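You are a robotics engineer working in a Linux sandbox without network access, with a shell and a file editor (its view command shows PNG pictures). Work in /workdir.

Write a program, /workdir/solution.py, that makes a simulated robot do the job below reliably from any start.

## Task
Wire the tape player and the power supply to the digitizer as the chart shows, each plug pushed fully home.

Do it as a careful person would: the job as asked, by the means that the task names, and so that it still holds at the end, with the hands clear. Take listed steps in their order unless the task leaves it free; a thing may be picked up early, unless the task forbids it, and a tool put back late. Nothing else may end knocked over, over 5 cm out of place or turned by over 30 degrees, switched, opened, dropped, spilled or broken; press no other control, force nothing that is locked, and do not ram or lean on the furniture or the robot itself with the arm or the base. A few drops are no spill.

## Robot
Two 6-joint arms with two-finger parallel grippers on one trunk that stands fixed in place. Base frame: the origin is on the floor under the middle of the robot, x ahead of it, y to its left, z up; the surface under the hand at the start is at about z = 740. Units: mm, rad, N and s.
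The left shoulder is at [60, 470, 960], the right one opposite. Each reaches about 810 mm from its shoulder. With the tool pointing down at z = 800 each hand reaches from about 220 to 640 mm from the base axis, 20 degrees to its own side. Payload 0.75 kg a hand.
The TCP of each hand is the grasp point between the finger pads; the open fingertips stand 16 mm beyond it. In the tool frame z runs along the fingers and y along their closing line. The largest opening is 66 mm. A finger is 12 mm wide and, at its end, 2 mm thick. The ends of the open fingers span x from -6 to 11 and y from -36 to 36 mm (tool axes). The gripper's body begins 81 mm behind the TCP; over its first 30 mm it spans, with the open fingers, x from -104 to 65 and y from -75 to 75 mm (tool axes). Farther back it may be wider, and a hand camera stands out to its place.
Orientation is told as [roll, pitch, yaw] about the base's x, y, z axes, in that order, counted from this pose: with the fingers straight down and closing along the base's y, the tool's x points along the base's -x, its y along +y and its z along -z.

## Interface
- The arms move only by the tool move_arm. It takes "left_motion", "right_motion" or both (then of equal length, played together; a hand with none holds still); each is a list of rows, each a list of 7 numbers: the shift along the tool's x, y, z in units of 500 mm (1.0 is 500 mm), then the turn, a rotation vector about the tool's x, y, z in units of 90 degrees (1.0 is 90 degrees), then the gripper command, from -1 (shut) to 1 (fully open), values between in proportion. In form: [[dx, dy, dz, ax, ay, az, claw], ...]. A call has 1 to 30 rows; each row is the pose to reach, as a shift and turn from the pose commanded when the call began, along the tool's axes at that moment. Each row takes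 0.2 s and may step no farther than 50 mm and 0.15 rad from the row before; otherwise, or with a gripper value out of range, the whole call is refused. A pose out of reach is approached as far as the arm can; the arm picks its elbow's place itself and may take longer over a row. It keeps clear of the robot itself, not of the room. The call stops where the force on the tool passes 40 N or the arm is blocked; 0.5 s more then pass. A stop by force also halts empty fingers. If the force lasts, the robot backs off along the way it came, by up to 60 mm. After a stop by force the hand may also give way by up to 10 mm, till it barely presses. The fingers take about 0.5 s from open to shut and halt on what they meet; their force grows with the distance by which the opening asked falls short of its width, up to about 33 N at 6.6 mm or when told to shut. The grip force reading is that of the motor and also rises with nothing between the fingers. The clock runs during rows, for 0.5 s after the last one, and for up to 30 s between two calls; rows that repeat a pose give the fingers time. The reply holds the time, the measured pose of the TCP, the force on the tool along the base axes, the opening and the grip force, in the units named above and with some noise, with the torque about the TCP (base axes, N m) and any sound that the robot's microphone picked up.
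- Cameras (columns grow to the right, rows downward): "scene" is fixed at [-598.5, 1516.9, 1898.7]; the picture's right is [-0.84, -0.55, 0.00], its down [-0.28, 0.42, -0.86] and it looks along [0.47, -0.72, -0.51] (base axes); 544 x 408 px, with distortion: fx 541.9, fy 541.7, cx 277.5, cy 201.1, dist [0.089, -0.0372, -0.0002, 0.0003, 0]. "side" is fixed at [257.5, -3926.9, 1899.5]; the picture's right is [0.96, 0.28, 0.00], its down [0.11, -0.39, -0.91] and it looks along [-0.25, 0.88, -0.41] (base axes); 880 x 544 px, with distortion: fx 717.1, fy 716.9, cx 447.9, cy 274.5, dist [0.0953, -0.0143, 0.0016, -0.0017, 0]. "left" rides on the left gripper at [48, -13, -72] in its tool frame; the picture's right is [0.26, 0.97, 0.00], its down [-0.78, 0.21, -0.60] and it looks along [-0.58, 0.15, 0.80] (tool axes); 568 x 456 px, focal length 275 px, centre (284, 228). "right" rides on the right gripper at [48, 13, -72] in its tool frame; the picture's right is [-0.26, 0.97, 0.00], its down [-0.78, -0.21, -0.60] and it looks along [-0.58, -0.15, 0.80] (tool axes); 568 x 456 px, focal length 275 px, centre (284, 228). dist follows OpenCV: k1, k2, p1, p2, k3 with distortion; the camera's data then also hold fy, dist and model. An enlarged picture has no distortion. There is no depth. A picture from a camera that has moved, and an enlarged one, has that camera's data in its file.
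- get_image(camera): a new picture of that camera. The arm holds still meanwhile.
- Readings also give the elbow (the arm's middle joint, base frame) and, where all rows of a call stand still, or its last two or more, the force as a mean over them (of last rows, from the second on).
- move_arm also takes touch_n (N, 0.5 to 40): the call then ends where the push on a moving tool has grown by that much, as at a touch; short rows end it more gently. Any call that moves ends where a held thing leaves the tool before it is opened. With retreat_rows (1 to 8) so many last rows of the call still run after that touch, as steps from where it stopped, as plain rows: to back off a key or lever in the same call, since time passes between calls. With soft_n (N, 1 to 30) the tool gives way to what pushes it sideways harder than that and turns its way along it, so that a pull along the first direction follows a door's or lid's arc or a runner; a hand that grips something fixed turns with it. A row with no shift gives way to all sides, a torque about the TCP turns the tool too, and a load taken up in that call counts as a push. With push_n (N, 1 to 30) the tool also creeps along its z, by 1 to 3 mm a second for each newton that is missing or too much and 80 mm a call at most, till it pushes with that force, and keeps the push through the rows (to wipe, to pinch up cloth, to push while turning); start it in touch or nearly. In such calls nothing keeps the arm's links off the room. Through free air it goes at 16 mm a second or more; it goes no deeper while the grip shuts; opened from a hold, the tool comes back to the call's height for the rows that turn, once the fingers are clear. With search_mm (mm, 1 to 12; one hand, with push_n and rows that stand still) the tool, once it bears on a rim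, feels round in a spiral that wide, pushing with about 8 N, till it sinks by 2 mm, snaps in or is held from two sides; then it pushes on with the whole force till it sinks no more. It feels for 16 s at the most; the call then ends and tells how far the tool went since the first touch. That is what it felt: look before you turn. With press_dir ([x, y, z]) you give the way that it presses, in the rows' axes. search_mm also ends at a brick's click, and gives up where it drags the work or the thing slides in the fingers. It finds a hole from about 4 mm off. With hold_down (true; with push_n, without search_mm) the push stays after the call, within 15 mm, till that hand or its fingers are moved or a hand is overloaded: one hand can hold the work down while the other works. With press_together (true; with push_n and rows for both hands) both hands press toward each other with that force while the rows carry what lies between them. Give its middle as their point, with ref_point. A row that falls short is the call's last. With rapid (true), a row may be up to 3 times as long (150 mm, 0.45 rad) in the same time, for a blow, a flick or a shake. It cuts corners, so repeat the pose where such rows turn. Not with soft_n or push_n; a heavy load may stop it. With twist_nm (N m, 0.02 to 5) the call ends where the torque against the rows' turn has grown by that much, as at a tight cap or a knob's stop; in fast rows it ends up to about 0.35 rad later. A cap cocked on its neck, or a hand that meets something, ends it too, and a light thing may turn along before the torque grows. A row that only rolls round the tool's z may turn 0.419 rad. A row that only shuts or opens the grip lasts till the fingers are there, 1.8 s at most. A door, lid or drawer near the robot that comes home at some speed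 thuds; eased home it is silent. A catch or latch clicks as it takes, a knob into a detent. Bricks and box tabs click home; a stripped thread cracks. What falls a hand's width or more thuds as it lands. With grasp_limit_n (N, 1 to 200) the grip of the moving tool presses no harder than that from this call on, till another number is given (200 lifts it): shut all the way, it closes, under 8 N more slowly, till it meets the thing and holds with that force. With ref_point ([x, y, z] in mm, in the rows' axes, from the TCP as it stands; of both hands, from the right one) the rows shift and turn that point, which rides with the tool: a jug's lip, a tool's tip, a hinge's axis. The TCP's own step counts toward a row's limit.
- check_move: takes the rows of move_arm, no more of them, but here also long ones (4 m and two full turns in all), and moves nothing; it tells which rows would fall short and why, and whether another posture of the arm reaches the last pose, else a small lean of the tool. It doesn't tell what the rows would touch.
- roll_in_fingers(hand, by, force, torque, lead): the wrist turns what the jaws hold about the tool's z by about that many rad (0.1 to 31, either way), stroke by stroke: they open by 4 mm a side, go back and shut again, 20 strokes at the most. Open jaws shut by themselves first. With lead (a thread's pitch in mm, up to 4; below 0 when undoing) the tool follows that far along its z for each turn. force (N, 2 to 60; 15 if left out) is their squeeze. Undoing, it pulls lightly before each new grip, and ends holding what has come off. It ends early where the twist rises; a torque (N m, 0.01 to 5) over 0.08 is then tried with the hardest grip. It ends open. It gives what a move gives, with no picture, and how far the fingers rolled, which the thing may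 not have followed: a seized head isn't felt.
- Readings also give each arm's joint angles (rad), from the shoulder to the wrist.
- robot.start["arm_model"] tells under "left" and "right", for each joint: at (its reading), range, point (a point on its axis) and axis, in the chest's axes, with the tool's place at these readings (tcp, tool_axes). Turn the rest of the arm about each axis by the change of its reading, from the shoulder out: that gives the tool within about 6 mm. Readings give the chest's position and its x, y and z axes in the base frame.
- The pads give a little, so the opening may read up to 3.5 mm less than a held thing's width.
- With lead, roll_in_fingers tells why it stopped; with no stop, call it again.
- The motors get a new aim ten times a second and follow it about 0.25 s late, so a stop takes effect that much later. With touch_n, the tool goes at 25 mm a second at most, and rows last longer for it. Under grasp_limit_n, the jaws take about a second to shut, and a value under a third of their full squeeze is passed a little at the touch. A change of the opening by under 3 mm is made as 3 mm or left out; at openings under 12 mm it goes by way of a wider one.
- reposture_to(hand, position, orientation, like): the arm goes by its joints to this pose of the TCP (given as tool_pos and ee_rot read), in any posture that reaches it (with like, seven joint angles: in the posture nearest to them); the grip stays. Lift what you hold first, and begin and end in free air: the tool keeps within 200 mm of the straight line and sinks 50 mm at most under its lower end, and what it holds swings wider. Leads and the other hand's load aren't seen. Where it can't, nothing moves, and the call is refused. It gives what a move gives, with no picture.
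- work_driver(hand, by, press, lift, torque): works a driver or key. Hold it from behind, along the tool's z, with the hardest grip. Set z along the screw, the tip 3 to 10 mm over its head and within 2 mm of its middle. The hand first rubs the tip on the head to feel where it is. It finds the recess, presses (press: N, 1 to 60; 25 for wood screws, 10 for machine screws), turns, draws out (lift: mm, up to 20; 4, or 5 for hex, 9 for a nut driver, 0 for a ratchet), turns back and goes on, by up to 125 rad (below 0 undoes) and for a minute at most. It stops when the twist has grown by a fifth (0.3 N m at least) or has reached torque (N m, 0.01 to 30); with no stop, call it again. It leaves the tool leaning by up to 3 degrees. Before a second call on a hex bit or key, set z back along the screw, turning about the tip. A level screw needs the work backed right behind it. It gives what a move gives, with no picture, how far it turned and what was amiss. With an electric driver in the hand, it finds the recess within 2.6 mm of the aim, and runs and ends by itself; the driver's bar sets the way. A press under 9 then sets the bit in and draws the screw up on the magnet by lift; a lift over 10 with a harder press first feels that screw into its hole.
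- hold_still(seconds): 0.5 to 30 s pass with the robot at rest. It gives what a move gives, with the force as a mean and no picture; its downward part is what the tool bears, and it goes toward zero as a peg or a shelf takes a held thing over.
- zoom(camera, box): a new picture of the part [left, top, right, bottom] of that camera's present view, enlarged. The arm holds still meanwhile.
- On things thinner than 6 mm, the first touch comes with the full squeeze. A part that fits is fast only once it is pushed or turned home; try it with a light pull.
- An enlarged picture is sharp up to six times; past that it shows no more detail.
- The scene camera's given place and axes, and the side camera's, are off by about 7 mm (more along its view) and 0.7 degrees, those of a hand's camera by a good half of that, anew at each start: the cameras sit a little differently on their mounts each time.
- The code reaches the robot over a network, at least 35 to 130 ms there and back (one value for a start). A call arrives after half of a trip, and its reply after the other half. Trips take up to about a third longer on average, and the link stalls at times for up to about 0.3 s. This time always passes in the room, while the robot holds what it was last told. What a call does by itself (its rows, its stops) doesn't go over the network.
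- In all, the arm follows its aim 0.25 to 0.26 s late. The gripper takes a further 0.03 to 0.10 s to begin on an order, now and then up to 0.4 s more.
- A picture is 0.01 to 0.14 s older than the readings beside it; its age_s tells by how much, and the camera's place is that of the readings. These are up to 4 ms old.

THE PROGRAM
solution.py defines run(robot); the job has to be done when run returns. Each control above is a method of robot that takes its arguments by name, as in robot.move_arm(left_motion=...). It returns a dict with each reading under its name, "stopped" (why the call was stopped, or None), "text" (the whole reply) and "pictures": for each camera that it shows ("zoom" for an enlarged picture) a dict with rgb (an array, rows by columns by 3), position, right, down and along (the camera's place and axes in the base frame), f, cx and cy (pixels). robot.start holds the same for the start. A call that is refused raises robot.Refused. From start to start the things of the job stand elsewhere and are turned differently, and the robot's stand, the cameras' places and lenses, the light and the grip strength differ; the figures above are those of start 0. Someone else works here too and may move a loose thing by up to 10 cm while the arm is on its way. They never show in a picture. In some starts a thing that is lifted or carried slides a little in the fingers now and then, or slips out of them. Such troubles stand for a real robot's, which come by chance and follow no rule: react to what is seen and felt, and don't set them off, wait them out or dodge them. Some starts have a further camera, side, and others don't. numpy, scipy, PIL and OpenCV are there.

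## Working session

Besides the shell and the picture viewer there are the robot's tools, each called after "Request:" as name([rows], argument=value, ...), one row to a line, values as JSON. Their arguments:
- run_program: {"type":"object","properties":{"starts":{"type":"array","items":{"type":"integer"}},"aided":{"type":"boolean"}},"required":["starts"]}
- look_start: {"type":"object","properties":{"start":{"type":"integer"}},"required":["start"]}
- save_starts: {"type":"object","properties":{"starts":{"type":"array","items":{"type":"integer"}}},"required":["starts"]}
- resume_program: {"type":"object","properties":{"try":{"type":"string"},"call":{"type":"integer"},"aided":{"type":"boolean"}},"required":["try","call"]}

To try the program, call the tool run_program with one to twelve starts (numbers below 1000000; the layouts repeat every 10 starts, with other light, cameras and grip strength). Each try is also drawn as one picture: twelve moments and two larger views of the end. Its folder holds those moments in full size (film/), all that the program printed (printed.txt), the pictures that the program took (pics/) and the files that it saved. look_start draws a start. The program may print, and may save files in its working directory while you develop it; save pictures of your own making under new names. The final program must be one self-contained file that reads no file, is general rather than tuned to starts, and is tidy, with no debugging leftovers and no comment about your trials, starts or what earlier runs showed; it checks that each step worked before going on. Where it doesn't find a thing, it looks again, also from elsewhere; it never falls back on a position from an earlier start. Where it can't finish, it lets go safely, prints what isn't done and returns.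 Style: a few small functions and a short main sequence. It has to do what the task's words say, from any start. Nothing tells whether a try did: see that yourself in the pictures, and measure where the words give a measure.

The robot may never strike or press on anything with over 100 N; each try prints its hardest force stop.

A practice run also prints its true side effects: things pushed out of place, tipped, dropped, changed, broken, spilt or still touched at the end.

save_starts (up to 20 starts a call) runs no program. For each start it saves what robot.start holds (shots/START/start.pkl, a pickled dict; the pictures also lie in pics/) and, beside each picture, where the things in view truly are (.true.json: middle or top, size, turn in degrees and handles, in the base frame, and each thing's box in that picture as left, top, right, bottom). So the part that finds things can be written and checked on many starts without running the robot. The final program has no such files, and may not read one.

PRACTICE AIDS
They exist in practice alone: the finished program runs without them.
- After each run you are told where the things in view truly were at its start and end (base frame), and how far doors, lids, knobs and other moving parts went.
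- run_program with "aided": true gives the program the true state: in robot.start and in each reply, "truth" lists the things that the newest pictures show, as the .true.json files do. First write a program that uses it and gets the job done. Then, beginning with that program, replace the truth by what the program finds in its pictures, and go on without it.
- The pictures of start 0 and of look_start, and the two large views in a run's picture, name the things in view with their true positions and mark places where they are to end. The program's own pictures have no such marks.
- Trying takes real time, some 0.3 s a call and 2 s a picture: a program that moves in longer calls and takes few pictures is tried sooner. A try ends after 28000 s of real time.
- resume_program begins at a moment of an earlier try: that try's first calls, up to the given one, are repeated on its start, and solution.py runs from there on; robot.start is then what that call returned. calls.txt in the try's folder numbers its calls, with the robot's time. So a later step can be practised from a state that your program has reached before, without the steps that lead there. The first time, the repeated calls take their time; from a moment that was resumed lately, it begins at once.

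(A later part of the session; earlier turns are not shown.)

```bash
cd /workdir && wc -l src/*.py && cat dev/build.sh && cat dev/ed.py && cat src/a_base.py
```

```text
  314 src/a_base.py
  143 src/b_vision.py
  199 src/c_boxes.py
  198 src/d_plugs.py
  208 src/f_cell.py
   90 src/g_survey.py
  224 src/h_plan.py
  413 src/i_act.py
  112 src/z_main.py
 1901 total
#!/bin/bash
# build.sh [experiment file]  -> solution.py with development hooks
cd /workdir; cat src/*.py $1 dev/hook.py > solution.py; python3 -m py_compile solution.py && wc -l solution.py; date
def sub(f,a,b):
    s=open(f).read(); assert s.count(a)==1,(f,a,s.count(a)); open(f,'w').write(s.replace(a,b))
def cut(f,a,b,new):
    s=open(f).read(); i=s.index(a); j=s.index(b,i) if b else len(s); open(f,'w').write(s[:i]+new+s[j:])
A,B,C,D_,F,G,H,I,Z=['/workdir/src/'+x+'.py' for x in('a_base','b_vision','c_boxes','d_plugs','f_cell','g_survey','h_plan','i_act','z_main')]
"""Wire the tape player and the power supply to the digitizer as the chart shows.

The arms first calibrate their joints and cameras on the boxes. Each plug is then found,
gripped, measured in the fingers, lined up with its jack by eye, pushed home and checked.
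Lengths are in mm, angles in rad, and poses are 4 x 4 matrices in the base frame.
"""
import collections
import contextlib
import itertools

import cv2
import numpy as np
from scipy.spatial.distance import cdist
from scipy.spatial.transform import Rotation

DEG = np.pi / 180
UP = np.array([0., 0., 1.])


class Trouble(Exception):
    """A step did not work and has to be done over."""


class OutOfReach(Trouble):
    """No arm gets there."""


class Lost(Trouble):
    """A box is not where it was."""

    def __init__(self, box):
        super().__init__(f"the {box.name} is not where it was")
        self.box = box


# ---------------------------------------------------------------- poses

def pose(position=(0, 0, 0), turn=(0, 0, 0)):
    """The pose with this position and rotation vector."""
    T = np.eye(4)
    T[:3, :3], T[:3, 3] = cv2.Rodrigues(np.array(turn, float))[0], position
    return T


def pose_of_axes(position, axes):
    return pose(position, Rotation.from_matrix(np.transpose(axes)).as_rotvec())


def inv(T):
    return np.linalg.inv(T)


def carry(T, points):
    return points @ T[:3, :3].T + T[:3, 3]


def twist(T):
    """Position and rotation vector of a pose, as six numbers."""
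    return np.r_[T[:3, 3], Rotation.from_matrix(T[:3, :3]).as_rotvec()]


def moved(T, step):
    """The pose after a shift and turn along its own axes."""
    return T @ pose(step[:3], step[3:])


def adjoint(T):
    """Maps small steps along the axes of T to the frame that T is given in."""
    R = T[:3, :3]
    return np.block([[R, np.cross(T[:3, 3], R.T).T], [0 * R, R]])


def level(position, yaw):
    """An upright frame whose x axis has this heading."""
    return pose(position, UP * yaw)


def heading(v):
    return np.arctan2(v[1], v[0])


def wrap(angle):
    return (angle + np.pi) % (2 * np.pi) - np.pi


def unit(v):
    return v / np.maximum(np.linalg.norm(v, axis=-1, keepdims=True), 1e-9)


def hand(position, yaw, pitch=0., roll=0.):
    """A tool pose: fingers down, leaning by pitch toward the heading yaw."""
    return level(position, yaw) @ pose(turn=(roll, 0, 0)) @ pose(turn=(0, np.pi - pitch, 0))


def raised(T, dz):
    return pose(UP * dz) @ T


def spread(mm, degrees):
    """Standard deviations for the six numbers of a twist."""
    return np.r_[np.ones(3) * mm, np.ones(3) * degrees * DEG]


# ---------------------------------------------------------------- arms

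JOINTS = [0, 1, 3, 4, 5, 6]
OPENING, HAND_LENGTH, ARM_LENGTH = 66., 199.7, 604.
PICTURE, FOCAL_LENGTH = np.array([568, 456]), 275.
ARM_PLAY = np.r_[np.array([1, 1, 1, 1.5, 1.5, 2.5]) * DEG, spread((2.5, 2.5, 6), .4)]
STILL = np.array([.5, .5, .7, 1.2, 1.2, 2.5]) / 1000
STIFFNESS = np.array([150, 265, 310, 53, 190, 50]) * 1000


class Arm:
    """One arm with its calibration: the tilt of its stand, joint offsets and the camera's mount."""

    def __init__(self, robot, side):
        start, model = robot.start, robot.start["arm_model"][side]
        chest = np.array(start["chest position"])
        self.robot, self.side, self.reply = robot, side, start
        self.home = np.array(model["at"])[JOINTS]
        self.limits = np.array(model["range"])[JOINTS]
        self.points = np.array(model["point"])[JOINTS] + chest
        self.axes = unit(np.array(model["axis"])[JOINTS])
        self.home_tool = pose_of_axes(model["tcp"] + chest, model["tool_axes"])
        self.shoulder = self.points[1]
        self.stand, self.offset, self.sag = np.eye(4), np.zeros(6), np.zeros(6)
        self.aim = self.joint_readings()
        self.given_mount = inv(self.tool_reading()) @ camera_reading(start["pictures"][side])
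        self.mount = self.given_mount
        self.opening, self.heard, self.astray = OPENING, "", False

    def chain(self, q):
        """Tool pose, a point on each joint's axis, and the Jacobian in the tool's axes."""
        T, points, axes = self.stand, [], []
        for point, axis, angle in zip(self.points, self.axes, q - self.home):
            points.append(carry(T, point))
            axes.append(T[:3, :3] @ axis)
            joint = pose(turn=axis * angle)
            joint[:3, 3] = point - joint[:3, :3] @ point
            T = T @ joint
        T = T @ self.home_tool
        points, axes, R = np.array(points), np.array(axes), T[:3, :3]
        return T, points, np.hstack([np.cross(axes, T[:3, 3] - points) @ R, axes @ R]).T

    def tool_at(self, q):
        return self.chain(q)[0]

    def solve(self, target, q=None):
        """Joint angles for a tool pose, with the elbow up; None if it is out of reach."""
        if q is None:
            azimuth = heading(target[:3, 3] - HAND_LENGTH * target[:3, 2] - self.shoulder)
            here = heading(self.home_tool[:3, 3] - self.shoulder)
            roll = wrap(heading(np.cross(target[:3, 1], UP)) - azimuth)
            q = np.array([self.home[0] + self.axes[0, 2] * wrap(azimuth - here), .4, 1.5, 0, 1.1,
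                          roll * np.sign(self.axes[5, 2])])
        if np.linalg.norm(target[:3, 3] - HAND_LENGTH * target[:3, 2] - carry(self.stand, self.shoulder)) > ARM_LENGTH:
            return None
        scale = np.array([1, 1, 1, 200, 200, 200])
        for _ in range(40):
            T, _, J = self.chain(q)
            error, J = twist(inv(T) @ target) * scale, J * scale[:, None]
            if np.abs(error).max() < .01:
                return q
            step = np.linalg.solve(J.T @ J + 4 * np.eye(6), J.T @ error)
            q = q + step * min(1, .4 / np.abs(step).max())
        return None

    def read(self, name):
        return np.array(self.reply[f"{self.side}_{name}"])

    def tool_reading(self):
        turn = Rotation.from_euler("xyz", self.read("ee_rot")).as_rotvec()
        return self.stand @ pose(self.read("tool_pos"), turn) @ pose(turn=(0, np.pi, 0))

    def joint_readings(self):
        """The joint readings, freed of their rounding by the finer reading of the tool."""
        rounded = self.read("joint angles")[JOINTS]
        T, _, J = self.chain(rounded)
        J = J / spread(.1, .05)[:, None]
        error = twist(inv(T) @ self.tool_reading()) / spread(.1, .05)
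        return rounded + np.linalg.solve(J.T @ J + np.eye(6) / .0005 ** 2, J.T @ error)

    def joints(self):
        return self.joint_readings() + self.offset

    def tool(self):
        return self.tool_at(self.joints())

    def call(self, control, aim, **arguments):
        """Use a control that sends the joints to this aim, and keep its reply and what was heard."""
        try:
            self.reply = control(**arguments)
        except self.robot.Refused as refusal:
            raise Trouble(refusal) from None
        self.heard += self.reply.get("heard", "")
        self.aim, self.astray = aim, self.astray or "out of reach" in self.reply["text"]
        if self.reply["stopped"]:
            self.aim, self.astray = self.joint_readings(), True
            raise Trouble(self.reply["stopped"])

    def rows_between(self, a, b, stride):
        """The step between two near postures, as a share of what one row may take."""
        step = twist(inv(self.tool_at(a)) @ self.tool_at(b)).reshape(2, 3)
        return max(np.linalg.norm(step, axis=1) / (stride, .135))

    def send(self, path):
        """Command these joint angles, a row each, or more where the step is too long for one."""
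        units = np.r_[[500] * 3, [np.pi / 2] * 3]
        path = [q for a, b in zip([self.aim + self.offset, *path], path)
                for q in np.linspace(a, b, int(self.rows_between(a, b, 43)) + 2)[1:]]
        for i in range(0, len(path), 30):
            start, aims = inv(self.tool_at(self.aim)), np.array(path[i:i + 30]) - self.offset
            rows = [[*twist(start @ self.tool_at(q)) / units, 2 * self.opening / OPENING - 1] for q in aims]
            self.call(self.robot.move_arm, aims[-1], **{f"{self.side}_motion": np.array(rows).tolist()})

    def follow(self, postures, stride=40.):
        """Command a smooth way through these joint angles, at most stride mm a row."""
        corners = np.array([self.aim + self.offset, *postures])
        fine = np.vstack([corners[:1]] + [np.linspace(a, b, 9)[1:] for a, b in zip(corners, corners[1:])])
        length = np.cumsum([0] + [self.rows_between(a, b, stride) + 1e-6 for a, b in zip(fine, fine[1:])])
        times = np.linspace(0, 1, int(1.5 * length[-1]) + 2)[1:]
        way = np.r_[3 * times ** 2 - 2 * times ** 3, 1, 1] * length[-1]
        self.send(np.transpose([np.interp(way, length, angles) for angles in fine.T]))

    def friction(self, q):
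        """Middle and half width of the band by which the command can lead the joints at rest."""
        joints = self.chain(q)[1]
        reach = np.linalg.norm((joints[4] - joints[1])[:2])
        return (self.sag + np.array([0, 8 - .069 * reach, -6, 0, 0, 0]) / 1000,
                np.array([2.3, 7 + .028 * reach, 4.5, 2, 2.7, 2.2]) / 1000)

    def move(self, postures, stride):
        """Go through these joint angles, leading by what friction takes."""
        before, path = self.joints(), []
        for a, b in zip([before, *postures], postures):
            way = np.where(np.abs(b - a) > STILL, np.sign(b - a), 0)
            middle, band = self.friction(b)
            path += [a + middle + way * band, b + middle + way * band]
        self.follow(path, stride)
        self.sag = np.clip(self.sag + .4 * np.abs(way) * np.clip(b - self.joints(), -.008, .008), -.015, .015)

    def posture(self, target, near):
        q = self.solve(target, near)
        if q is None:
            raise OutOfReach(f"the {self.side} arm can't reach")
        return q

    def glide(self, target, stride=15.):
        """Move the tool to a pose along a straight line."""
        start, postures = self.tool(), [self.joints()]
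        step = twist(inv(start) @ target)
        for part in np.linspace(0, 1, int(np.linalg.norm(step / spread(25, 15))) + 2)[1:]:
            postures.append(self.posture(moved(start, step * part), postures[-1]))
        self.move(postures[1:], stride)

    def jacobian(self, point):
        """How a point of the tool moves, and the tool turns, with each joint; in the base's axes."""
        T, _, J = self.chain(self.joints())
        return adjoint(pose(carry(T, np.zeros(3)) - carry(T, point))) @ np.kron(np.eye(2), T[:3, :3]) @ J

    def stiffness(self, way, point):
        """The force, in N a mm, with which a point of the tool resists along this way."""
        return 1 / ((way @ self.jacobian(point)[:3]) ** 2 / STIFFNESS).sum()

    def lead(self, shift, force, point, turn=(0, 0, 0)):
        """The command for a small shift and turn of a point of the tool, against friction and against a force there."""
        q, J = self.joints(), self.jacobian(point)
        change, (middle, band) = np.linalg.solve(J, np.r_[shift, turn]), self.friction(q)
        edge = np.clip(change / np.linalg.norm(shift) / .0005, -1, 1)
        return q + middle + edge * band + change + force @ J[:3] / STIFFNESS

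    def settle(self, target, points, tolerance, tries=6):
        """Bring the tool to a pose, till these points of it are within the tolerance; gives what is left."""
        def miss():
            return np.linalg.norm((carry(self.tool(), points) - carry(target, points)) / tolerance, axis=-1).max()
        for _ in range(tries):
            if miss() < 1 or self.astray:
                break
            self.glide(target, stride=10)
        return miss()

    def grip(self, opening):
        """Set the fingers with the arm at rest; gives the width that they stop at."""
        self.opening = opening
        self.send([self.aim + self.offset] * 5)
        return float(self.read("grip_width"))

    def reposture(self, q):
        """Let the robot find its own way to these joint angles."""
        T = inv(self.stand) @ self.tool_at(q - self.offset)
        turn = Rotation.from_matrix((T @ pose(turn=(0, np.pi, 0)))[:3, :3]).as_euler("xyz")
        self.call(self.robot.reposture_to, q - self.offset, hand=self.side, position=T[:3, 3].tolist(),
                  orientation=turn.tolist(), like=np.insert(q - self.offset, 2, 0).tolist())
        self.astray = False

    def look(self, box=None):
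        """A picture from the hand's camera, enlarged if a box is given."""
        if box is None:
            picture = self.robot.get_image(camera=self.side)["pictures"][self.side]
        else:
            picture = self.robot.zoom(camera=self.side, box=[int(v) for v in box])["pictures"]["zoom"]
        return View(self, picture)

    def look_at(self, point, zoom):
        """A picture enlarged so many times round a point."""
        x, y, z = carry(inv(self.tool() @ self.mount), point)
        half = PICTURE / zoom / 2
        middle = np.clip(PICTURE / 2 + FOCAL_LENGTH * np.array([x, y]) / max(z, 1), half, PICTURE - half)
        return self.look((*(middle - half), *(middle + half)))


def camera_reading(picture):
    return pose_of_axes(picture["position"], [picture[k] for k in ("right", "down", "along")])
```

```bash
cd /workdir && cat src/z_main.py && cat src/f_cell.py
```

```text
# ---------------------------------------------------------------- the job

MOST_STEPS, MOST_TROUBLES = 80, 25


def seek_end(cell, colour):
    """Look everywhere for a missing plug; if it stays hidden, draw it out by its cable."""
    for box in cell.open_boxes(colour):
        if gap_at(cell, box, colour) is not None:
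            box.filled.add(colour)
            return cell.doubts.append((box, colour))
    wonder_about_all(cell)
    survey(cell)
    known = [plug.middle() for plug in cell.loose(colour)]
    known += [box.jack(colour)[:3, 3] for box in cell.boxes if colour in box.filled]
    points = np.array([frame[:3, 3] for frame in cell.cables[colour]]).reshape(-1, 3)
    if len(known) < 2 and len(points):
        start = known[0] if known else points.mean(axis=0)
        spans = np.linalg.norm(points - start, axis=1)
        likely = (nearness(points, points, 30).sum(axis=1) > 2.2) & (spans < SHORTEST_CABLE + 120)
        last = points[np.argmax(spans * likely - 150 * nearness(points, cell.tried_pulls, 60).sum(axis=1))]
        pull_clear(cell, Plug(colour, level(last, heading(last - start)) @ pose((64, 0, 0))))


def steps_for(cell, colour, ways):
    """Cost, function and arguments of what can be done for a lead. It had better wait if it would bury a plug."""
    front = carry(cell.next_box(colour).jack(colour), np.array([-90, 0, 0]))
    others = [plug.middle() for plug in cell.plugs if plug.colour != colour]
    buried = nearness(others, np.linspace(front, front + span(cell, colour), 8), 80).max(axis=1).sum()
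    missing = len(cell.loose(colour)) < len(cell.open_boxes(colour))
    delay = np.linalg.norm(span(cell, colour)) / 35 + buried * (2 if cell.next_box(colour) is cell.digitizer else 12)
    for plug in cell.loose(colour):
        own, rank = list(jobs(cell, plug, ways)), delay + 6 * missing + 14 * is_far_end(cell, plug)
        grips, pulls = (nearness(plug.middle(), tried, 15).sum() for tried in (cell.tried_grips, cell.tried_pulls))
        for cost, *job in own:
            yield rank + cost + 5 * grips + 12 * plug.covered, wire, (plug, *job)
        yield rank + PULL + 4 * pulls + 8 * bool(own) * (not plug.covered), pull_clear, (plug,)
    if missing:
        yield delay + 22, seek_end, (colour,)


def next_step(cell):
    """Do the easiest thing that gets a loose plug nearer to home."""
    survey(cell)
    cost, step, arguments = cheapest(step for due in colours_due(cell).items() for step in steps_for(cell, *due))
    note("STEP", step.__name__, cost)
    step(cell, *arguments)


def recover(cell, trouble):
    """Open the hands, and find a box that has gone astray."""
    for arm in cell.arms:
        if arm.opening < OPENING:
            with contextlib.suppress(Trouble):
                let_go(arm)
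    if isinstance(trouble, Lost):
        with contextlib.suppress(Trouble):
            locate(cell, trouble.box)


def advance(cell):
    """Take the next step. After the last one, and after a plug was heard to pop out, all seats are in doubt."""
    if cell.doubts:
        return check_seat(cell, *cell.doubts[0])
    try:
        next_step(cell)
    finally:
        if not cell.open_jacks() or any("pop" in arm.heard for arm in cell.arms):
            cell.doubts += [jack for jack in cell.filled_jacks() if jack not in cell.doubts]
        for arm in cell.arms:
            arm.heard = ""


def wire_all(cell):
    """Work till every plug is seen to be home."""
    troubles = 0
    for _ in range(MOST_STEPS):
        if not cell.open_jacks() and not cell.doubts:
            return
        if max(box.shoved for box in cell.boxes) > MOST_SHOVE:
            raise Trouble("a box slides away before its plug goes home")
        try:
            advance(cell)
        except Trouble as trouble:
            note("TROUBLE", trouble)
            troubles += 1
            recover(cell, trouble)
            if troubles >= MOST_TROUBLES:
                break
    raise Trouble("too many steps went wrong")


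def run(robot):
    cell = Cell(robot)
    try:
        for arm in cell.arms:
            cell.park(arm)
        spot_boxes(cell)
        calibrate_arms(cell)
        cell.supply.frame = cell.digitizer.frame @ pose((0, -240, 0))
        locate(cell, cell.supply)
        wonder_about_all(cell)
        wire_all(cell)
        print("All plugs are home.")
    except Trouble as trouble:
        undone = ", ".join(f"{colour} on the {box.name}" for box, colour in cell.open_jacks() + cell.doubts)
        print(f"Not done: {trouble}. Empty or not seen to be home: {undone}.")
    for arm in cell.arms:
        with contextlib.suppress(Trouble):
            cell.park(arm)


# ---------------------------------------------------------------- the work place

# Points of the gripper in the tool frame: its rail, the two housings and the wrist; then a finger.
GRIPPER = np.vstack([block((-18, 20), (-75, 75), (-93, -70), 20), block((-104, -55), (-24, 24), (-133, -102), 20),
                     block((38, 65), (-26, 26), (-90, -66), 20), block((-33, 33), (-33, 33), (-200, -93), 40)])
FINGER_RIBS = np.array([[(-2, 2, 16), (8.3, 2, 16), (3, 2, 16)], [(-18, 9, -30), (15, 9, -30), (0, 25, -30)],
                        [(-23, 16, -45), (21, 16, -45), (0, 32, -45)], [(-23, 26, -70), (21, 26, -70), (0, 32, -70)]])
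FINGER_POINTS = np.vstack([np.linspace(a, b, n).reshape(-1, 3) for a, b, n in zip(FINGER_RIBS, FINGER_RIBS[1:], (12, 4, 4))])
LOWER_VIEW = unit(np.array([0., -.4, 1.]))
LOWER_HALVES = [(0, 0, 310, 248), (258, 0, 568, 248)]
TUCKED = (-.35, 1.9, 0, 1.3)
TRAVEL_HEIGHT, LINK_RADIUS = 140., 45.


def limbs(arm, q, opening):
    """Points on an arm's fingers, on its gripper and along the middle of its links."""
    T, joints, _ = arm.chain(q)
    fingers = np.vstack([(FINGER_POINTS + (0, opening / 2, 0)) * (1, side, 1) for side in (-1, 1)])
    links = np.vstack([np.linspace(joints[1], joints[2], 6)[2:], np.linspace(joints[2], joints[4], 7)[1:]])
    return carry(T, fingers), carry(T, GRIPPER), links


def apart(these, those):
    """The least gap between the limbs of two arms."""
    radii = (0, 0, LINK_RADIUS)
    return min(cdist(a, b).min() - r - s for a, r in zip(these, radii) for b, s in zip(those, radii))


def rest_posture(arm):
    return arm.solve(hand((270, 470 * np.sign(arm.shoulder[1]), 1080), 0))


class Cell:
    """The robot and what it knows of the things before it."""

    def __init__(self, robot):
        self.robot, self.table = robot, TABLE
        self.arms = [Arm(robot, "left"), Arm(robot, "right")]
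        self.boxes = self.player, self.digitizer, self.supply = make_boxes()
        self.plugs, self.cables, self.tried_grips, self.tried_pulls, self.doubts = [], {}, [], [], []
        self.rng = np.random.default_rng(0)
        self.places = block((200, 900), (-660, 660), (TABLE, TABLE), 20)
        self.interest, self.clutter = np.zeros(len(self.places)), np.zeros(len(self.places))

    def loose(self, colour):
        return [plug for plug in self.plugs if plug.colour == colour]

    def open_boxes(self, colour):
        return [box for box in self.boxes if colour in box.jacks and colour not in box.filled]

    def next_box(self, colour):
        """Where a lead goes next: to the digitizer first, for the finished leads will hang over those ends."""
        return min(self.open_boxes(colour), key=lambda box: box is not self.digitizer)

    def open_jacks(self):
        return [(box, colour) for box in self.boxes for colour in box.jacks if colour not in box.filled]

    def filled_jacks(self):
        return [(box, colour) for box in self.boxes for colour in box.jacks if colour in box.filled]

    def gaps(self, points):
        """How far these points are from the boxes, the chart behind them and the robot's plank."""
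        gaps = [np.hypot(*np.maximum(points[:, [0, 2]] - (PLANK_FRONT, PLANK_TOP), 0).T)]
        gaps += [box.distance(points) for box in self.boxes if box.frame is not None]
        if self.digitizer.frame is not None:
            x, y, z = carry(inv(self.digitizer.frame), points).T
            gaps.append(np.max([165 + .25 * z - x, z - 300, y - 220], axis=0))
        return np.min(gaps, axis=0)

    def room(self, arm, q, opening=OPENING):
        """The least gap between the arm and anything that it must not touch."""
        fingers, body, links = limbs(arm, q, opening)
        return min(self.gaps(np.vstack([fingers, body])).min(), self.gaps(links).min() - LINK_RADIUS,
                   body[:, 2].min() - self.table - 4, links[:, 2].min() - self.table - LINK_RADIUS)

    def strain(self, arm, q, opening=OPENING, gap=2.):
        """How awkward a posture is: 0 when it is easy, infinite when it is out of the question."""
        if q is None:
            return np.inf
        inside = min(np.minimum(a - arm.limits[:, 0], arm.limits[:, 1] - a).min() for a in (q, q - arm.offset))
        margins = np.array([q[2] - .5, q[4] - .35, inside - .02, self.room(arm, q, opening) - gap])
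        return np.inf if margins.min() < 0 else 2 * (np.maximum(1 - margins / (.6, .5, .15, 12), 0) ** 2).sum()

    def above(self, arm, q, height):
        """The posture with the tool raised to this height over the table, drawn in if need be."""
        T = arm.tool_at(q)
        rise, inward = max(0, self.table + height - T[2, 3]), unit((arm.shoulder - T[:3, 3]) * (1, 1, 0))
        for share in (0, .2, .4, .8):
            up = arm.solve(pose(rise * (UP + share * inward)) @ T, q)
            if up is not None and up[2] > min(q[2], .7) - .05:
                return up
        return q

    def travel(self, arm, q):
        """Go to these joint angles over the things on the table, drawing the arm in if need be."""
        a, b = (self.above(arm, end, TRAVEL_HEIGHT) for end in (arm.joints(), q))
        rooms = [self.room(arm, between) for between in np.linspace(a, b, 10)]
        way = [a, b, q]
        if min(rooms) < min(15, rooms[0] - 2, rooms[-1] - 2):
            way[1:1] = [np.r_[end[0], TUCKED, end[5]] if arm.opening else self.above(arm, end, 210) for end in (a, b)]
        arm.follow(way, stride=40 if arm.opening else 30)
        if arm.astray or np.abs(arm.joints() - q).max() > .06:
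            note("RESYNC", (arm.joints() - q) * 1000)
            arm.reposture(q)
        if np.abs(arm.joints() - q).max() > .12:
            raise Trouble(f"the {arm.side} arm did not get through")

    def park(self, arm):
        rest, arm.opening = rest_posture(arm), OPENING
        if np.abs(arm.joints() - rest).max() > .1:
            self.travel(arm, rest)
            arm.reposture(rest)

    def other(self, arm):
        return self.arms[arm is self.arms[0]]

    def use(self, arm):
        self.park(self.other(arm))
        return arm

    def face(self, point, distance, yaw, pitch, arms=None):
        """Bring a hand's camera to look at a point, as nearly in this way as is easy; gives the arm."""
        options = []
        for arm, turn, lean in itertools.product(arms or self.arms, (0, -25, 25, -55, 55, -90, 90), (0, 15, 30)):
            T = aimed(arm, point, distance, yaw + turn * DEG, pitch + lean * DEG)
            q = arm.solve(raised(T, max(0, self.table + 115 - T[2, 3])))
            cost = self.strain(arm, q, gap=15) + abs(turn) / 30 + lean / 15
            if cost < np.inf:
                options.append((cost + np.linalg.norm(arm.tool()[:3, 3] - point) / 600, arm, q))
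        if not options:
            raise OutOfReach("no arm can look there")
        _, arm, q = min(options, key=lambda option: option[0])
        arm.opening = OPENING
        self.travel(self.use(arm), q)
        return arm


def aimed(arm, point, distance, yaw, pitch, roll=0.):
    """The tool pose from which the camera has a point in the part of its view below the fingers."""
    T = hand((0, 0, 0), yaw, pitch, roll)
    return pose(point - carry(T @ arm.mount, distance * LOWER_VIEW)) @ T


# ---------------------------------------------------------------- finding the boxes

def spot_boxes(cell):
    """First, rough frames of the tape player and the digitizer."""
    wanted = [cell.player, cell.digitizer]
    for side, pitch, yaw in itertools.product((1, -1), (28, 12), (-20, -50, 10, 40)):
        arm = cell.use(cell.arms[side < 0])
        cell.travel(arm, arm.solve(hand((290, 70 * side, 1030), yaw * DEG, pitch * DEG)))
        for part in LOWER_HALVES + [(142, 60, 426, 288)]:
            for box, fit in spot_by_jacks(arm.look(part), wanted, cell.table).items():
                box.frame = upright(fit.pose(), cell.table)
        if all(box.frame is not None for box in wanted):
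            return
    raise Trouble("the tape player and the digitizer were not both found")


def calibration_poses(cell, arm, count):
    """Poses that look at the jacks in such different postures that they tell most about the arm."""
    rng, options = cell.rng, []
    for box in [cell.player, cell.digitizer] * 150:
        middle = box.jack("white")[:3, 3]
        yaw = heading(box.frame[:3, 0]) + rng.uniform(-70, 70) * DEG
        T = aimed(arm, middle, rng.uniform(200, 330), yaw, rng.uniform(0, 55) * DEG, rng.uniform(-35, 35) * DEG)
        faces = -unit(carry(inv(box.jack("white")), (T @ arm.mount)[:3, 3]))[0] > .55
        q = arm.solve(T) if faces and T[2, 3] > cell.table + 140 else None
        if cell.strain(arm, q, gap=35) < 2.5:
            to_jack = inv(box.jack("white")) @ T
            J = np.hstack([adjoint(to_jack) @ arm.chain(q)[2], adjoint(to_jack @ arm.mount), np.eye(6)[:, [0, 1, 5]]])
            options.append((q, J / spread(.6, .2)[:, None]))
    info, chosen = np.diag(np.r_[ARM_PLAY, 20, 20, .1] ** -2), []
    while options and len(chosen) < count:
        q, J = options.pop(np.argmax([np.linalg.slogdet(info + J.T @ J)[1] for _, J in options]))
        info += J.T @ J
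        chosen.append(q)
    return sorted(chosen, key=lambda q: q[5])


def calibrate_arms(cell):
    """Learn each arm's joint offsets and camera mount from its views of the two larger boxes."""
    wanted, views = [cell.player, cell.digitizer], []
    for arm in cell.arms:
        cell.use(arm)
        for q in calibration_poses(cell, arm, 8):
            cell.travel(arm, q)
            views += [arm.look(), arm.look((142, 0, 426, 228))]
    sightings = [item for view in views for item in spot_by_jacks(view, wanted, cell.table).items()]
    cell.table, misses = calibrate(cell.arms, sightings, cell.table)
    fits = [(box, Fit(view, box.outline, box.frame, spread(3, 1), 4)) for view in views for box in wanted]
    sightings = [(box, fit) for box, fit in fits if fit.count > 50 and fit.quality > .6]
    cell.table, misses = calibrate(cell.arms, sightings, cell.table)
    note("calibration", len(sightings), np.median(misses), misses.max(), cell.table)


def locate(cell, box):
    """Find a box at or near its last frame, from one side after another."""
    last = box.frame
    for aside, turn in ((0, 0), (-90, 20), (90, -20), (-180, -15), (180, 15)):
        box.frame = last @ pose((0, aside, 0))
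        point, yaw = carry(box.frame, np.array([0, 0, JACK_HEIGHT])), heading(last[:3, 0]) + turn * DEG
        if box.find_in(cell.face(point, 280, yaw, 25 * DEG).look_at(point, 1.3)):
            return
    box.frame = last
    raise Trouble(f"the {box.name} was not found")
```

```bash
cd /workdir && cat src/i_act.py
```

```text
# ---------------------------------------------------------------- handling the plugs

PAD = np.array([3.5, 0, 10])


def grasp(cell, arm, q, opening):
    """Bring the fingers down to a posture and shut them; gives the width that they hold.

    The fingers of a rolled hand are half shut on the way, or the lower one would stand on the table.
    """
    target = arm.tool_at(q)
    upward = unit(np.cross(np.cross(target[:3, 1], UP), target[:3, 1]))
    arm.opening = opening
    cell.travel(cell.use(arm), cell.above(arm, q, target[2, 3] - cell.table + 50))
    arm.glide(pose(15 * upward) @ target)
    arm.settle(pose(15 * upward) @ target, PAD, np.array([1.5, 1.5, 3]), 3)
    too_low = cell.table - limbs(arm, q, opening)[0][:, 2].min()
    if too_low > 1:
        arm.settle(pose((too_low + 1) * upward) @ target, PAD, 1.5, 3)
        arm.grip(opening / 2 + 4)
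    miss = arm.settle(target, PAD, np.array([1.5, 1.5, .7]), 4)
    note("descended", miss, carry(arm.tool(), PAD) - carry(target, PAD), quiet=miss < 1.5)
    if miss > 6:
        raise Trouble("the fingers did not get down")
    return arm.grip(0)


def let_go(arm):
    """Take the load off the arm, open the fingers and draw them back."""
    with contextlib.suppress(Trouble):
        arm.glide(arm.tool())
    arm.grip(max(arm.opening, RELEASE_OPENING))
    arm.glide(moved(arm.tool(), (0, 0, -35, 0, 0, 0)))
    arm.opening = OPENING


def measure(view, plug, held, play):
    """The frame of the held plug in the tool's, from a view; None if it isn't seen there."""
    clear = view.finger_free([np.sign(view.arm.mount[1, 3])], .2)
    fit = plug.fit_in(view, view.tool() @ held, play, clear, pivots=(-4, 4, -8, 8, -13))
    note("held", view.width, fit.count, fit.quality, twist(inv(view.tool() @ held) @ fit.pose()) / spread(1, 1), fit=fit, quiet=fit.quality > .6)
    return view.arm.mount @ fit.relative if 9.5 < view.width < 13.3 and fit.quality > .4 else None


def look_in_hand(arm, plug, held):
    view = arm.look_at(carry(arm.tool() @ held, MIDDLE), 2.5)
    held = measure(view, plug, held, spread((2, .7, 1.5), (.5, 4, 1.5)))
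    if held is None:
        raise Trouble(f"the {plug.colour} plug is not held well")
    return held


def pick(cell, arm, plug, pitch, goal):
    """Grip a lying plug after a close look at it, and lift it a little. Gives its frame in the tool's."""
    cell.tried_grips.append(plug.middle())
    look_closely(cell, arm, plug.frame)
    fresh = [new for new in cell.loose(plug.colour) if np.linalg.norm(new.middle() - plug.middle()) < 20]
    same = fresh and fresh[0] is not plug and fresh[0].covered <= plug.covered
    way = same and way_to_pick(cell, arm, fresh[0], pitch, goal)
    if not way:
        raise Trouble(f"the {plug.colour} plug does not lie as it did")
    forget(cell, cell.loose(plug.colour))
    note("pick", way.opening, way.roll / DEG, fresh[0].frame[2, 0], quiet=way.opening < 25 and not way.roll and not fresh[0].frame[2, 0])
    width = grasp(cell, arm, way.q, way.opening)
    if not 9.5 < width < 13.3:
        raise Trouble(f"the fingers shut to {width} mm on the {plug.colour} plug")
    arm.glide(pose(30 * UP - 20 * (arm.tool() @ way.held)[:3, 0] * (1, 1, 0)) @ arm.tool())
    return way.held


def lay_down(cell, arm, colour, held):
    """Lay the held plug down, if possible where an arm can take it straight to its jack."""
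    place, q = way_to_lay(cell, arm, colour, held)
    note("laying down", place, heading((arm.tool_at(q) @ held)[:3, 0]) / DEG)
    wonder_about(cell, place, 90)
    cell.travel(arm, cell.above(arm, q, 50))
    arm.glide(arm.tool_at(q))
    let_go(arm)


def best_pull(cell, end, frames):
    pull = cheapest(itertools.islice(ways_to_pull(cell, end, frames), 10))
    if not pull:
        raise Trouble(f"the {end.colour} lead can't be drawn clear")
    return pull[1:]


def drag(arm, shift):
    """Draw what is held over the table, but no farther than it comes along lightly."""
    start = arm.tool()
    for part in np.linspace(0, 1, int(np.linalg.norm(shift) / 15) + 2):
        target = pose(15 * UP + part * shift) @ start
        arm.glide(target)
        if np.linalg.norm((arm.tool() - target)[:3, 3]) > 7:
            note("drag held back", part)
            break
    arm.glide(raised(arm.tool(), start[2, 3] + 5 - arm.tool()[2, 3]))


def pull_clear(cell, end):
    """Draw a lead's end, which can't be gripped well where it is, into the open."""
    cell.tried_pulls.append(end.middle())
    look_over(cell, end.middle())
    arm, _, _, frame = best_pull(cell, end, cell.cables[end.colour])
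    look_closely(cell, arm, frame @ pose(-MIDDLE))
    fresh = [other for other in cell.cables[end.colour] if np.linalg.norm((other - frame)[:3, 3]) < 40]
    arm, grip, shift, frame = best_pull(cell, end, fresh)
    note("PULL", end.colour, end.middle(), arm.side, frame[:3, 3], grip.opening, shift)
    cell.tried_pulls.append(frame[:3, 3])
    width = grasp(cell, arm, grip.q, grip.opening)
    note("pinch", width)
    if width < 1:
        raise Trouble(f"the fingers missed the {end.colour} lead")
    forget(cell, cell.loose(end.colour))
    wonder_about(cell, np.linspace(end.middle(), frame[:3, 3] + shift, 5), 70)
    drag(arm, shift)
    note("pulled", arm.read("grip_width"))
    let_go(arm)


# ---------------------------------------------------------------- plugging in

AIMS = [(0, 0), (0, 1.2), (0, -1.2), (1.2, 0), (-1.2, 0)]
RIM, ENTERED, DETENT, HOME_GAP = 1.3, 3., 6.5, 2.
MOST_PUSH, MOST_READING, JABS, HOLDING_FORCE = 20., 32., (20., 24., 27.), 21.
MOST_LEAN, LEANING_SLIDE, MOST_SLIDE, MOST_SHOVE = 5., 5.5, 14., 90.


class Insertion:
    """A held plug on its way into a jack. Its depth is that of the pin's tip behind the box's front."""

    def __init__(self, cell, arm, plug, held, box, roll):
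        self.cell, self.arm, self.plug, self.held, self.box, self.roll = cell, arm, plug, held, box, roll
        self.jack, self.point = box.jack(plug.colour), np.array([plug.pin, 0, 0])
        self.inside, self.heard_before = plug.colour in box.filled, len(arm.heard)

    def snapped(self):
        return "snap" in self.arm.heard[self.heard_before:]

    def is_home(self):
        return self.look() and self.tip()[0] > self.plug.pin - 1 or self.snapped()

    def tip(self):
        """The depth, and how far the tip is to the left of the hole and over it."""
        return carry(inv(self.jack) @ self.arm.tool() @ self.held, self.point)

    def tool_for(self, depth, aim=(0, 0)):
        return rolled(self.jack @ pose((depth - self.plug.pin, *aim)), self.roll) @ inv(self.held)

    def look(self):
        """Find the plug and the jack anew in one close view; False if either is unclear.

        With the pin inside, the box is also sought where the plug may have pushed it to.
        """
        arm, plug = self.arm, self.plug
        view = arm.look_at((arm.tool() @ self.held)[:3, 3], 1.9)
        held = measure(view, plug, self.held, spread((.7, .3, .5), (.2, 1, .5)))
        if held is None:
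            return False
        view.hide([carry(view.tool() @ held, plug.hull())] + self.box.plug_bodies(but=plug.colour))
        pushed = [level(carry(view.tool() @ held, np.array([gap, 0, 0])), heading(self.jack[:3, 0])) for gap in (8, 4, 0)]
        fits = [self.box.fit_jack(view, plug.colour, guess, spread((2, 1.5, .7), (.2, .2, 1.2)))
                for guess in [self.jack] + pushed * self.inside]
        fit = max(fits, key=lambda fit: fit.count * fit.quality)
        note("tip", carry(inv(fit.pose()) @ view.tool() @ held, self.point), fit.count, fit.quality, (twist(inv(self.jack) @ fit.pose()) / spread(1, 1))[[0, 1, 2, 5]], fit=fit)
        if fit.quality < .5:
            return False
        self.box.shoved += self.inside * (inv(self.jack) @ fit.pose())[0, 3]
        self.held, self.jack = held, fit.pose()
        self.inside = bool(self.tip()[0] > ENTERED and (self.inside or np.linalg.norm(self.tip()[1:]) < 2))
        self.box.place_by_jack(plug.colour, self.jack)
        return True

    def push(self, shift, forces, turn=(0, 0, 0)):
        """Shift and turn the plug along the jack's axes and push it in with these forces, a row each."""
        parts = np.clip(np.arange(len(forces)) / 2 - .5, .001, 1)
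        self.arm.send([self.lead(np.multiply(shift, part), (force, 0, 0), np.multiply(turn, part))
                       for part, force in zip(parts, forces)])

    def lead(self, shift, force, turn=(0, 0, 0)):
        axes = self.jack[:3, :3]
        return self.arm.lead(axes @ shift, axes @ force, carry(self.held, GRIPPED), axes @ turn)

    def has_room(self):
        """Whether the hand can still bring the plug home, which may have pivoted in the fingers."""
        q = self.arm.solve(self.tool_for(self.plug.pin), self.arm.joints())
        return q is not None and self.cell.room(self.arm, q, RELEASE_OPENING) > -1

    def line_up(self, aim):
        """Bring the tip to just before the hole, with the plug along the jack's axis."""
        for attempt in range(7):
            if self.look():
                depth, *offset = self.tip()
                askew = np.linalg.norm((inv(self.jack) @ self.arm.tool() @ self.held)[1:3, 0]) / DEG
                if -5.5 < depth < -1.3 and np.linalg.norm(np.subtract(offset, aim)) < 1.2 and askew < 1 + attempt / 3:
                    return True
                if not self.has_room():
                    break
                self.arm.settle(self.tool_for(-3.3, aim), carry(self.held, self.point * [[1], [-2]]), .7, 4)
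        return False

    def feed(self, aim=(0, 0)):
        """Steer the tip off the rim and slide the pin in as far as it goes lightly. True if it is in."""
        for firmer in range(5):
            depth, *offset = self.tip()
            if self.inside or np.linalg.norm(offset) > 3:
                break
            forward, push = (4 - depth, 2) if depth < -RIM else (1.2, 2 + firmer) if depth < RIM else (2.5, 5 + firmer)
            self.push((forward, *np.subtract(aim, offset) * (not self.inside)), [0, 0, push, push, push])
            if not self.look():
                break
        return self.inside

    def enter(self):
        """Set the pin into the hole; where it stays on the rim, try a little beside."""
        for aim in AIMS:
            if not self.line_up(aim):
                return False
            if self.feed(aim):
                return True
            self.arm.glide(self.tool_for(-6, aim), stride=4)
        return False

    def draw_out(self):
        """Draw a plug that is not home out of the jack. True if it came."""
        for pull in (5, 9, 13):
            self.push((-self.tip()[0] / 2 - 3, 0, 0), [0, -pull, -pull, -pull, 0, 0])
            if self.look() and not self.inside:
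                return True
        return False

    def slant(self, pin):
        """The shift and turn of the hand that would set the plug straight behind a pin with this offset.

        The plug pivots between the pads, so the hand need not turn about their line.
        """
        tool = inv(self.jack) @ self.arm.tool()
        turn = np.cross((tool @ self.held)[:3, 0], (1, 0, 0))
        return pin - carry(tool @ self.held, GRIPPED)[1:], turn - tool[:3, 1] * (turn @ tool[:3, 1])

    def stroke(self, leaning):
        """Push in small steps, and harder while the plug is stuck. True if it went home.

        Where the box begins to slide, the hand may lean on the plug a little; if it slides on, the stroke ends.
        """
        start, seen, trace = self.jack, self.tip(), []
        push, lean, side = 4., 0., np.zeros(2)
        fine = np.clip(1.5 * self.arm.stiffness(start[:3, 0], carry(self.held, GRIPPED)), 1, 2)
        for _ in range(45):
            depth, (aside, turn) = self.tip()[0], self.slant(seen[1:])
            aside[1] = -.3 if lean else aside[1]
            side = np.clip(side + aside - np.clip(aside, -.3, .3), (-3, -4), (3, 1.5))
            self.arm.send([self.lead((.8, *aside), (push, side[0], side[1] - lean), turn)])
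            trace.append("\n   F%.1f %s d%.1f e%s" % (push, side - (0, lean), self.tip()[0], self.slant(seen[1:])[0]))
            trace[-1] += " R%.0f" % (self.arm.read("force") @ -self.jack[:3, 0])
            if self.snapped():
                break
            if abs(self.tip()[0] - seen[0]) > .7:
                if not self.look():
                    break
                seen, slid = self.tip(), (inv(start) @ self.jack)[0, 3]
                trace[-1] += " SEEN %s ang %s box %s" % (seen, np.degrees((inv(self.jack) @ self.arm.tool() @ self.held)[1:3, 0]), (twist(inv(start) @ self.jack) / spread(1, 1))[[0, 1, 5]])
                if seen[0] > self.plug.pin - .3 or slid > (LEANING_SLIDE if leaning else MOST_SLIDE):
                    break
                if leaning and slid > 1.3 + lean / 2 and seen[0] > self.plug.pin - DETENT:
                    push, lean = push - 1, min(lean + 2.5, MOST_LEAN)
            elif self.tip()[0] < depth + .4:
                push += (2 if push < 8 else fine) / (1 if np.linalg.norm(aside) < .6 else 3)
            if push > MOST_PUSH or np.linalg.norm(self.arm.read("force")) > MOST_READING:
                break
        note("push", push, fine, self.tip()[0], self.snapped() or seen[0] > self.plug.pin - .3, *trace)
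        self.push((1, 0, 0), [push / 2, 3])
        return self.is_home()

    def jab(self, push):
        """A short, firm push, for where the joints' friction takes up most of a steady one. True if it went home."""
        aside, turn = self.slant(self.tip()[1:])
        note("jab", push, self.tip(), aside)
        self.push((2, *aside), [2, 4, 7, 4 + push / 2, push, push, 6, 4, 4], turn)
        return self.is_home()

    def go_home(self, tries, leaning=False):
        """Push till the plug is heard to snap or seen to be home. If the box slid away, the plug is set in anew."""
        limit = self.box.shoved + 4
        if self.stroke(leaning) or any(self.box.shoved < limit and self.inside and self.jab(push) for push in JABS):
            return True
        return self.box.shoved > limit and tries > 1 and self.draw_out() and self.enter() and self.go_home(tries - 1, leaning)


@contextlib.contextmanager
def steadied(helper, over, down):
    """Press a box onto the table with a hand's shut fingertips."""
    try:
        helper.opening = 0
        helper.follow([over])
        helper.glide(helper.tool_at(down))
        for shift, force in ((HOVER + 2, 2), (1, HOLDING_FORCE)):
            helper.send([helper.lead(-shift * UP * part, -force * UP * part, FINGERTIP) for part in (.01, .4, .8, 1, 1)])
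        note("steady", helper.side, carry(helper.tool(), FINGERTIP) - carry(helper.tool_at(down), FINGERTIP) + HOVER * UP, helper.read("force"))
        yield
    finally:
        helper.glide(helper.tool_at(over))
        helper.follow([rest_posture(helper)])
        helper.opening = OPENING


def push_home(cell, insertion, may_swap):
    """Push a plug home whose pin is in the jack, with the other hand holding a light box if it can get there.

    If the box could be held with the hands swapped, one stroke is all that is tried without help.
    """
    arm, box, colour = insertion.arm, insertion.box, insertion.plug.colour
    steady = box.light and way_to_steady(cell, arm, arm.joints(), box, colour)
    if steady:
        with steadied(cell.other(arm), *steady):
            return insertion.go_home(3)
    swapped = box.light and may_swap and grips_in_jack(cell, box, colour).get(cell.other(arm))
    tries = 1 if swapped and way_to_steady(cell, cell.other(arm), swapped.q, box, colour) else 3
    return insertion.go_home(tries, leaning=box.gives_way(colour))


def plug_in(cell, insertion, may_swap):
    """Push the held plug home and let go of it. One that stays outside the jack is drawn back."""
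    arm, box, colour, home = insertion.arm, insertion.box, insertion.plug.colour, False
    try:
        if insertion.look() and insertion.feed() if insertion.inside else insertion.enter():
            home = push_home(cell, insertion, may_swap)
    finally:
        cell.doubts = [jack for jack in cell.doubts if jack != (box, colour)]
        lodged = insertion.inside and insertion.tip()[0] > RIM
        if lodged:
            box.filled.add(colour)
            cell.doubts += [(box, colour)] * (not home)
            let_go(arm)
        else:
            box.filled.discard(colour)
            arm.glide(pose(-20 * box.frame[:3, 0]) @ arm.tool(), stride=5)
    if not lodged:
        raise Trouble(f"the {colour} plug did not go into the {box.name}")


@contextlib.contextmanager
def carrying(cell, arm, colour, held):
    """Lay the plug down afterwards if it is still in the hand."""
    try:
        yield
    finally:
        if not arm.opening:
            wonder_about(cell, arm.tool()[:3, 3], 150)
            if arm.read("grip_width") > 1:
                lay_down(cell, arm, colour, held)


def approach(cell, arm, plug, held, box):
    """Carry the held plug to over its jack and find both anew. Gives the way to insert it."""
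    last = None
    for _ in range(5):
        way, jack = way_to_insert(cell, arm, box, plug.colour, held, gap=.5), box.jack(plug.colour)
        if not way:
            raise Trouble(f"the {plug.colour} plug can't go into the {box.name} as it is held")
        if last is not None and np.linalg.norm((jack - last)[:3, 3]) < 15:
            return way
        last, over = jack, arm.solve(pose(-50 * jack[:3, 0]) @ arm.tool_at(way.q), way.q)
        cell.travel(arm, cell.above(arm, way.q if over is None else over, TRAVEL_HEIGHT))
        held = look_in_hand(arm, plug, held)
        if not box.find_in(arm.look_at(jack[:3, 3], 1.2).hide([carry(arm.tool() @ held, plug.hull())])):
            break
    raise Lost(box)


def wire(cell, plug, arm, pitch, goal):
    """Take a plug to its jack or, with no goal, to a place from which it can go there."""
    note("JOB", plug.colour, plug.middle(), arm.side, pitch / DEG, goal is not None and cell.next_box(plug.colour).name)
    box, held = cell.next_box(plug.colour), pick(cell, arm, plug, pitch, goal)
    with carrying(cell, arm, plug.colour, held):
        if goal is not None:
            way = approach(cell, arm, plug, look_in_hand(arm, plug, held), box)
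            note("roll", way.roll / DEG)
            insertion = Insertion(cell, arm, plug, way.held, box, way.roll)
            arm.glide(pose(25 * UP - 12 * box.frame[:3, 0]) @ insertion.tool_for(-12), stride=25)
            arm.glide(insertion.tool_for(-12))
            plug_in(cell, insertion, may_swap=True)


def push_again(cell, box, colour):
    """Grip a plug that stands out of its jack, if possible with an arm that the other can help, and push it home."""
    grips = grips_in_jack(cell, box, colour)
    if not grips:
        raise OutOfReach(f"the {colour} plug in the {box.name} is out of reach")
    unhelped = {arm: box.light and not way_to_steady(cell, arm, way.q, box, colour) for arm, way in grips.items()}
    arm = min(grips, key=lambda arm: (unhelped[arm], grips[arm].cost))
    note("AGAIN", colour, box.name, arm.side)
    gap, way = gap_at(cell, box, colour, [arm]), grips[arm]
    if gap is None:
        raise Trouble(f"the {colour} plug was not seen in the {box.name}")
    plug = Plug(colour, rolled(box.jack(colour), way.roll) @ pose((-gap, 0, 0)))
    grasp(cell, arm, arm.posture(plug.frame @ inv(way.held), way.q), PICK_OPENING)
    insertion = Insertion(cell, arm, plug, look_in_hand(arm, plug, way.held), box, way.roll)
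    with carrying(cell, arm, colour, way.held):
        plug_in(cell, insertion, may_swap=False)


def check_seat(cell, box, colour):
    """Look at a plug in a jack; one that stands out is pushed again, one that is gone is sought anew."""
    gap = gap_at(cell, box, colour)
    if gap is not None and gap > HOME_GAP:
        return push_again(cell, box, colour)
    cell.doubts.remove((box, colour))
    if gap is None:
        box.filled.remove(colour)
        wonder_about(cell, box.jack(colour)[:3, 3], 200)
```

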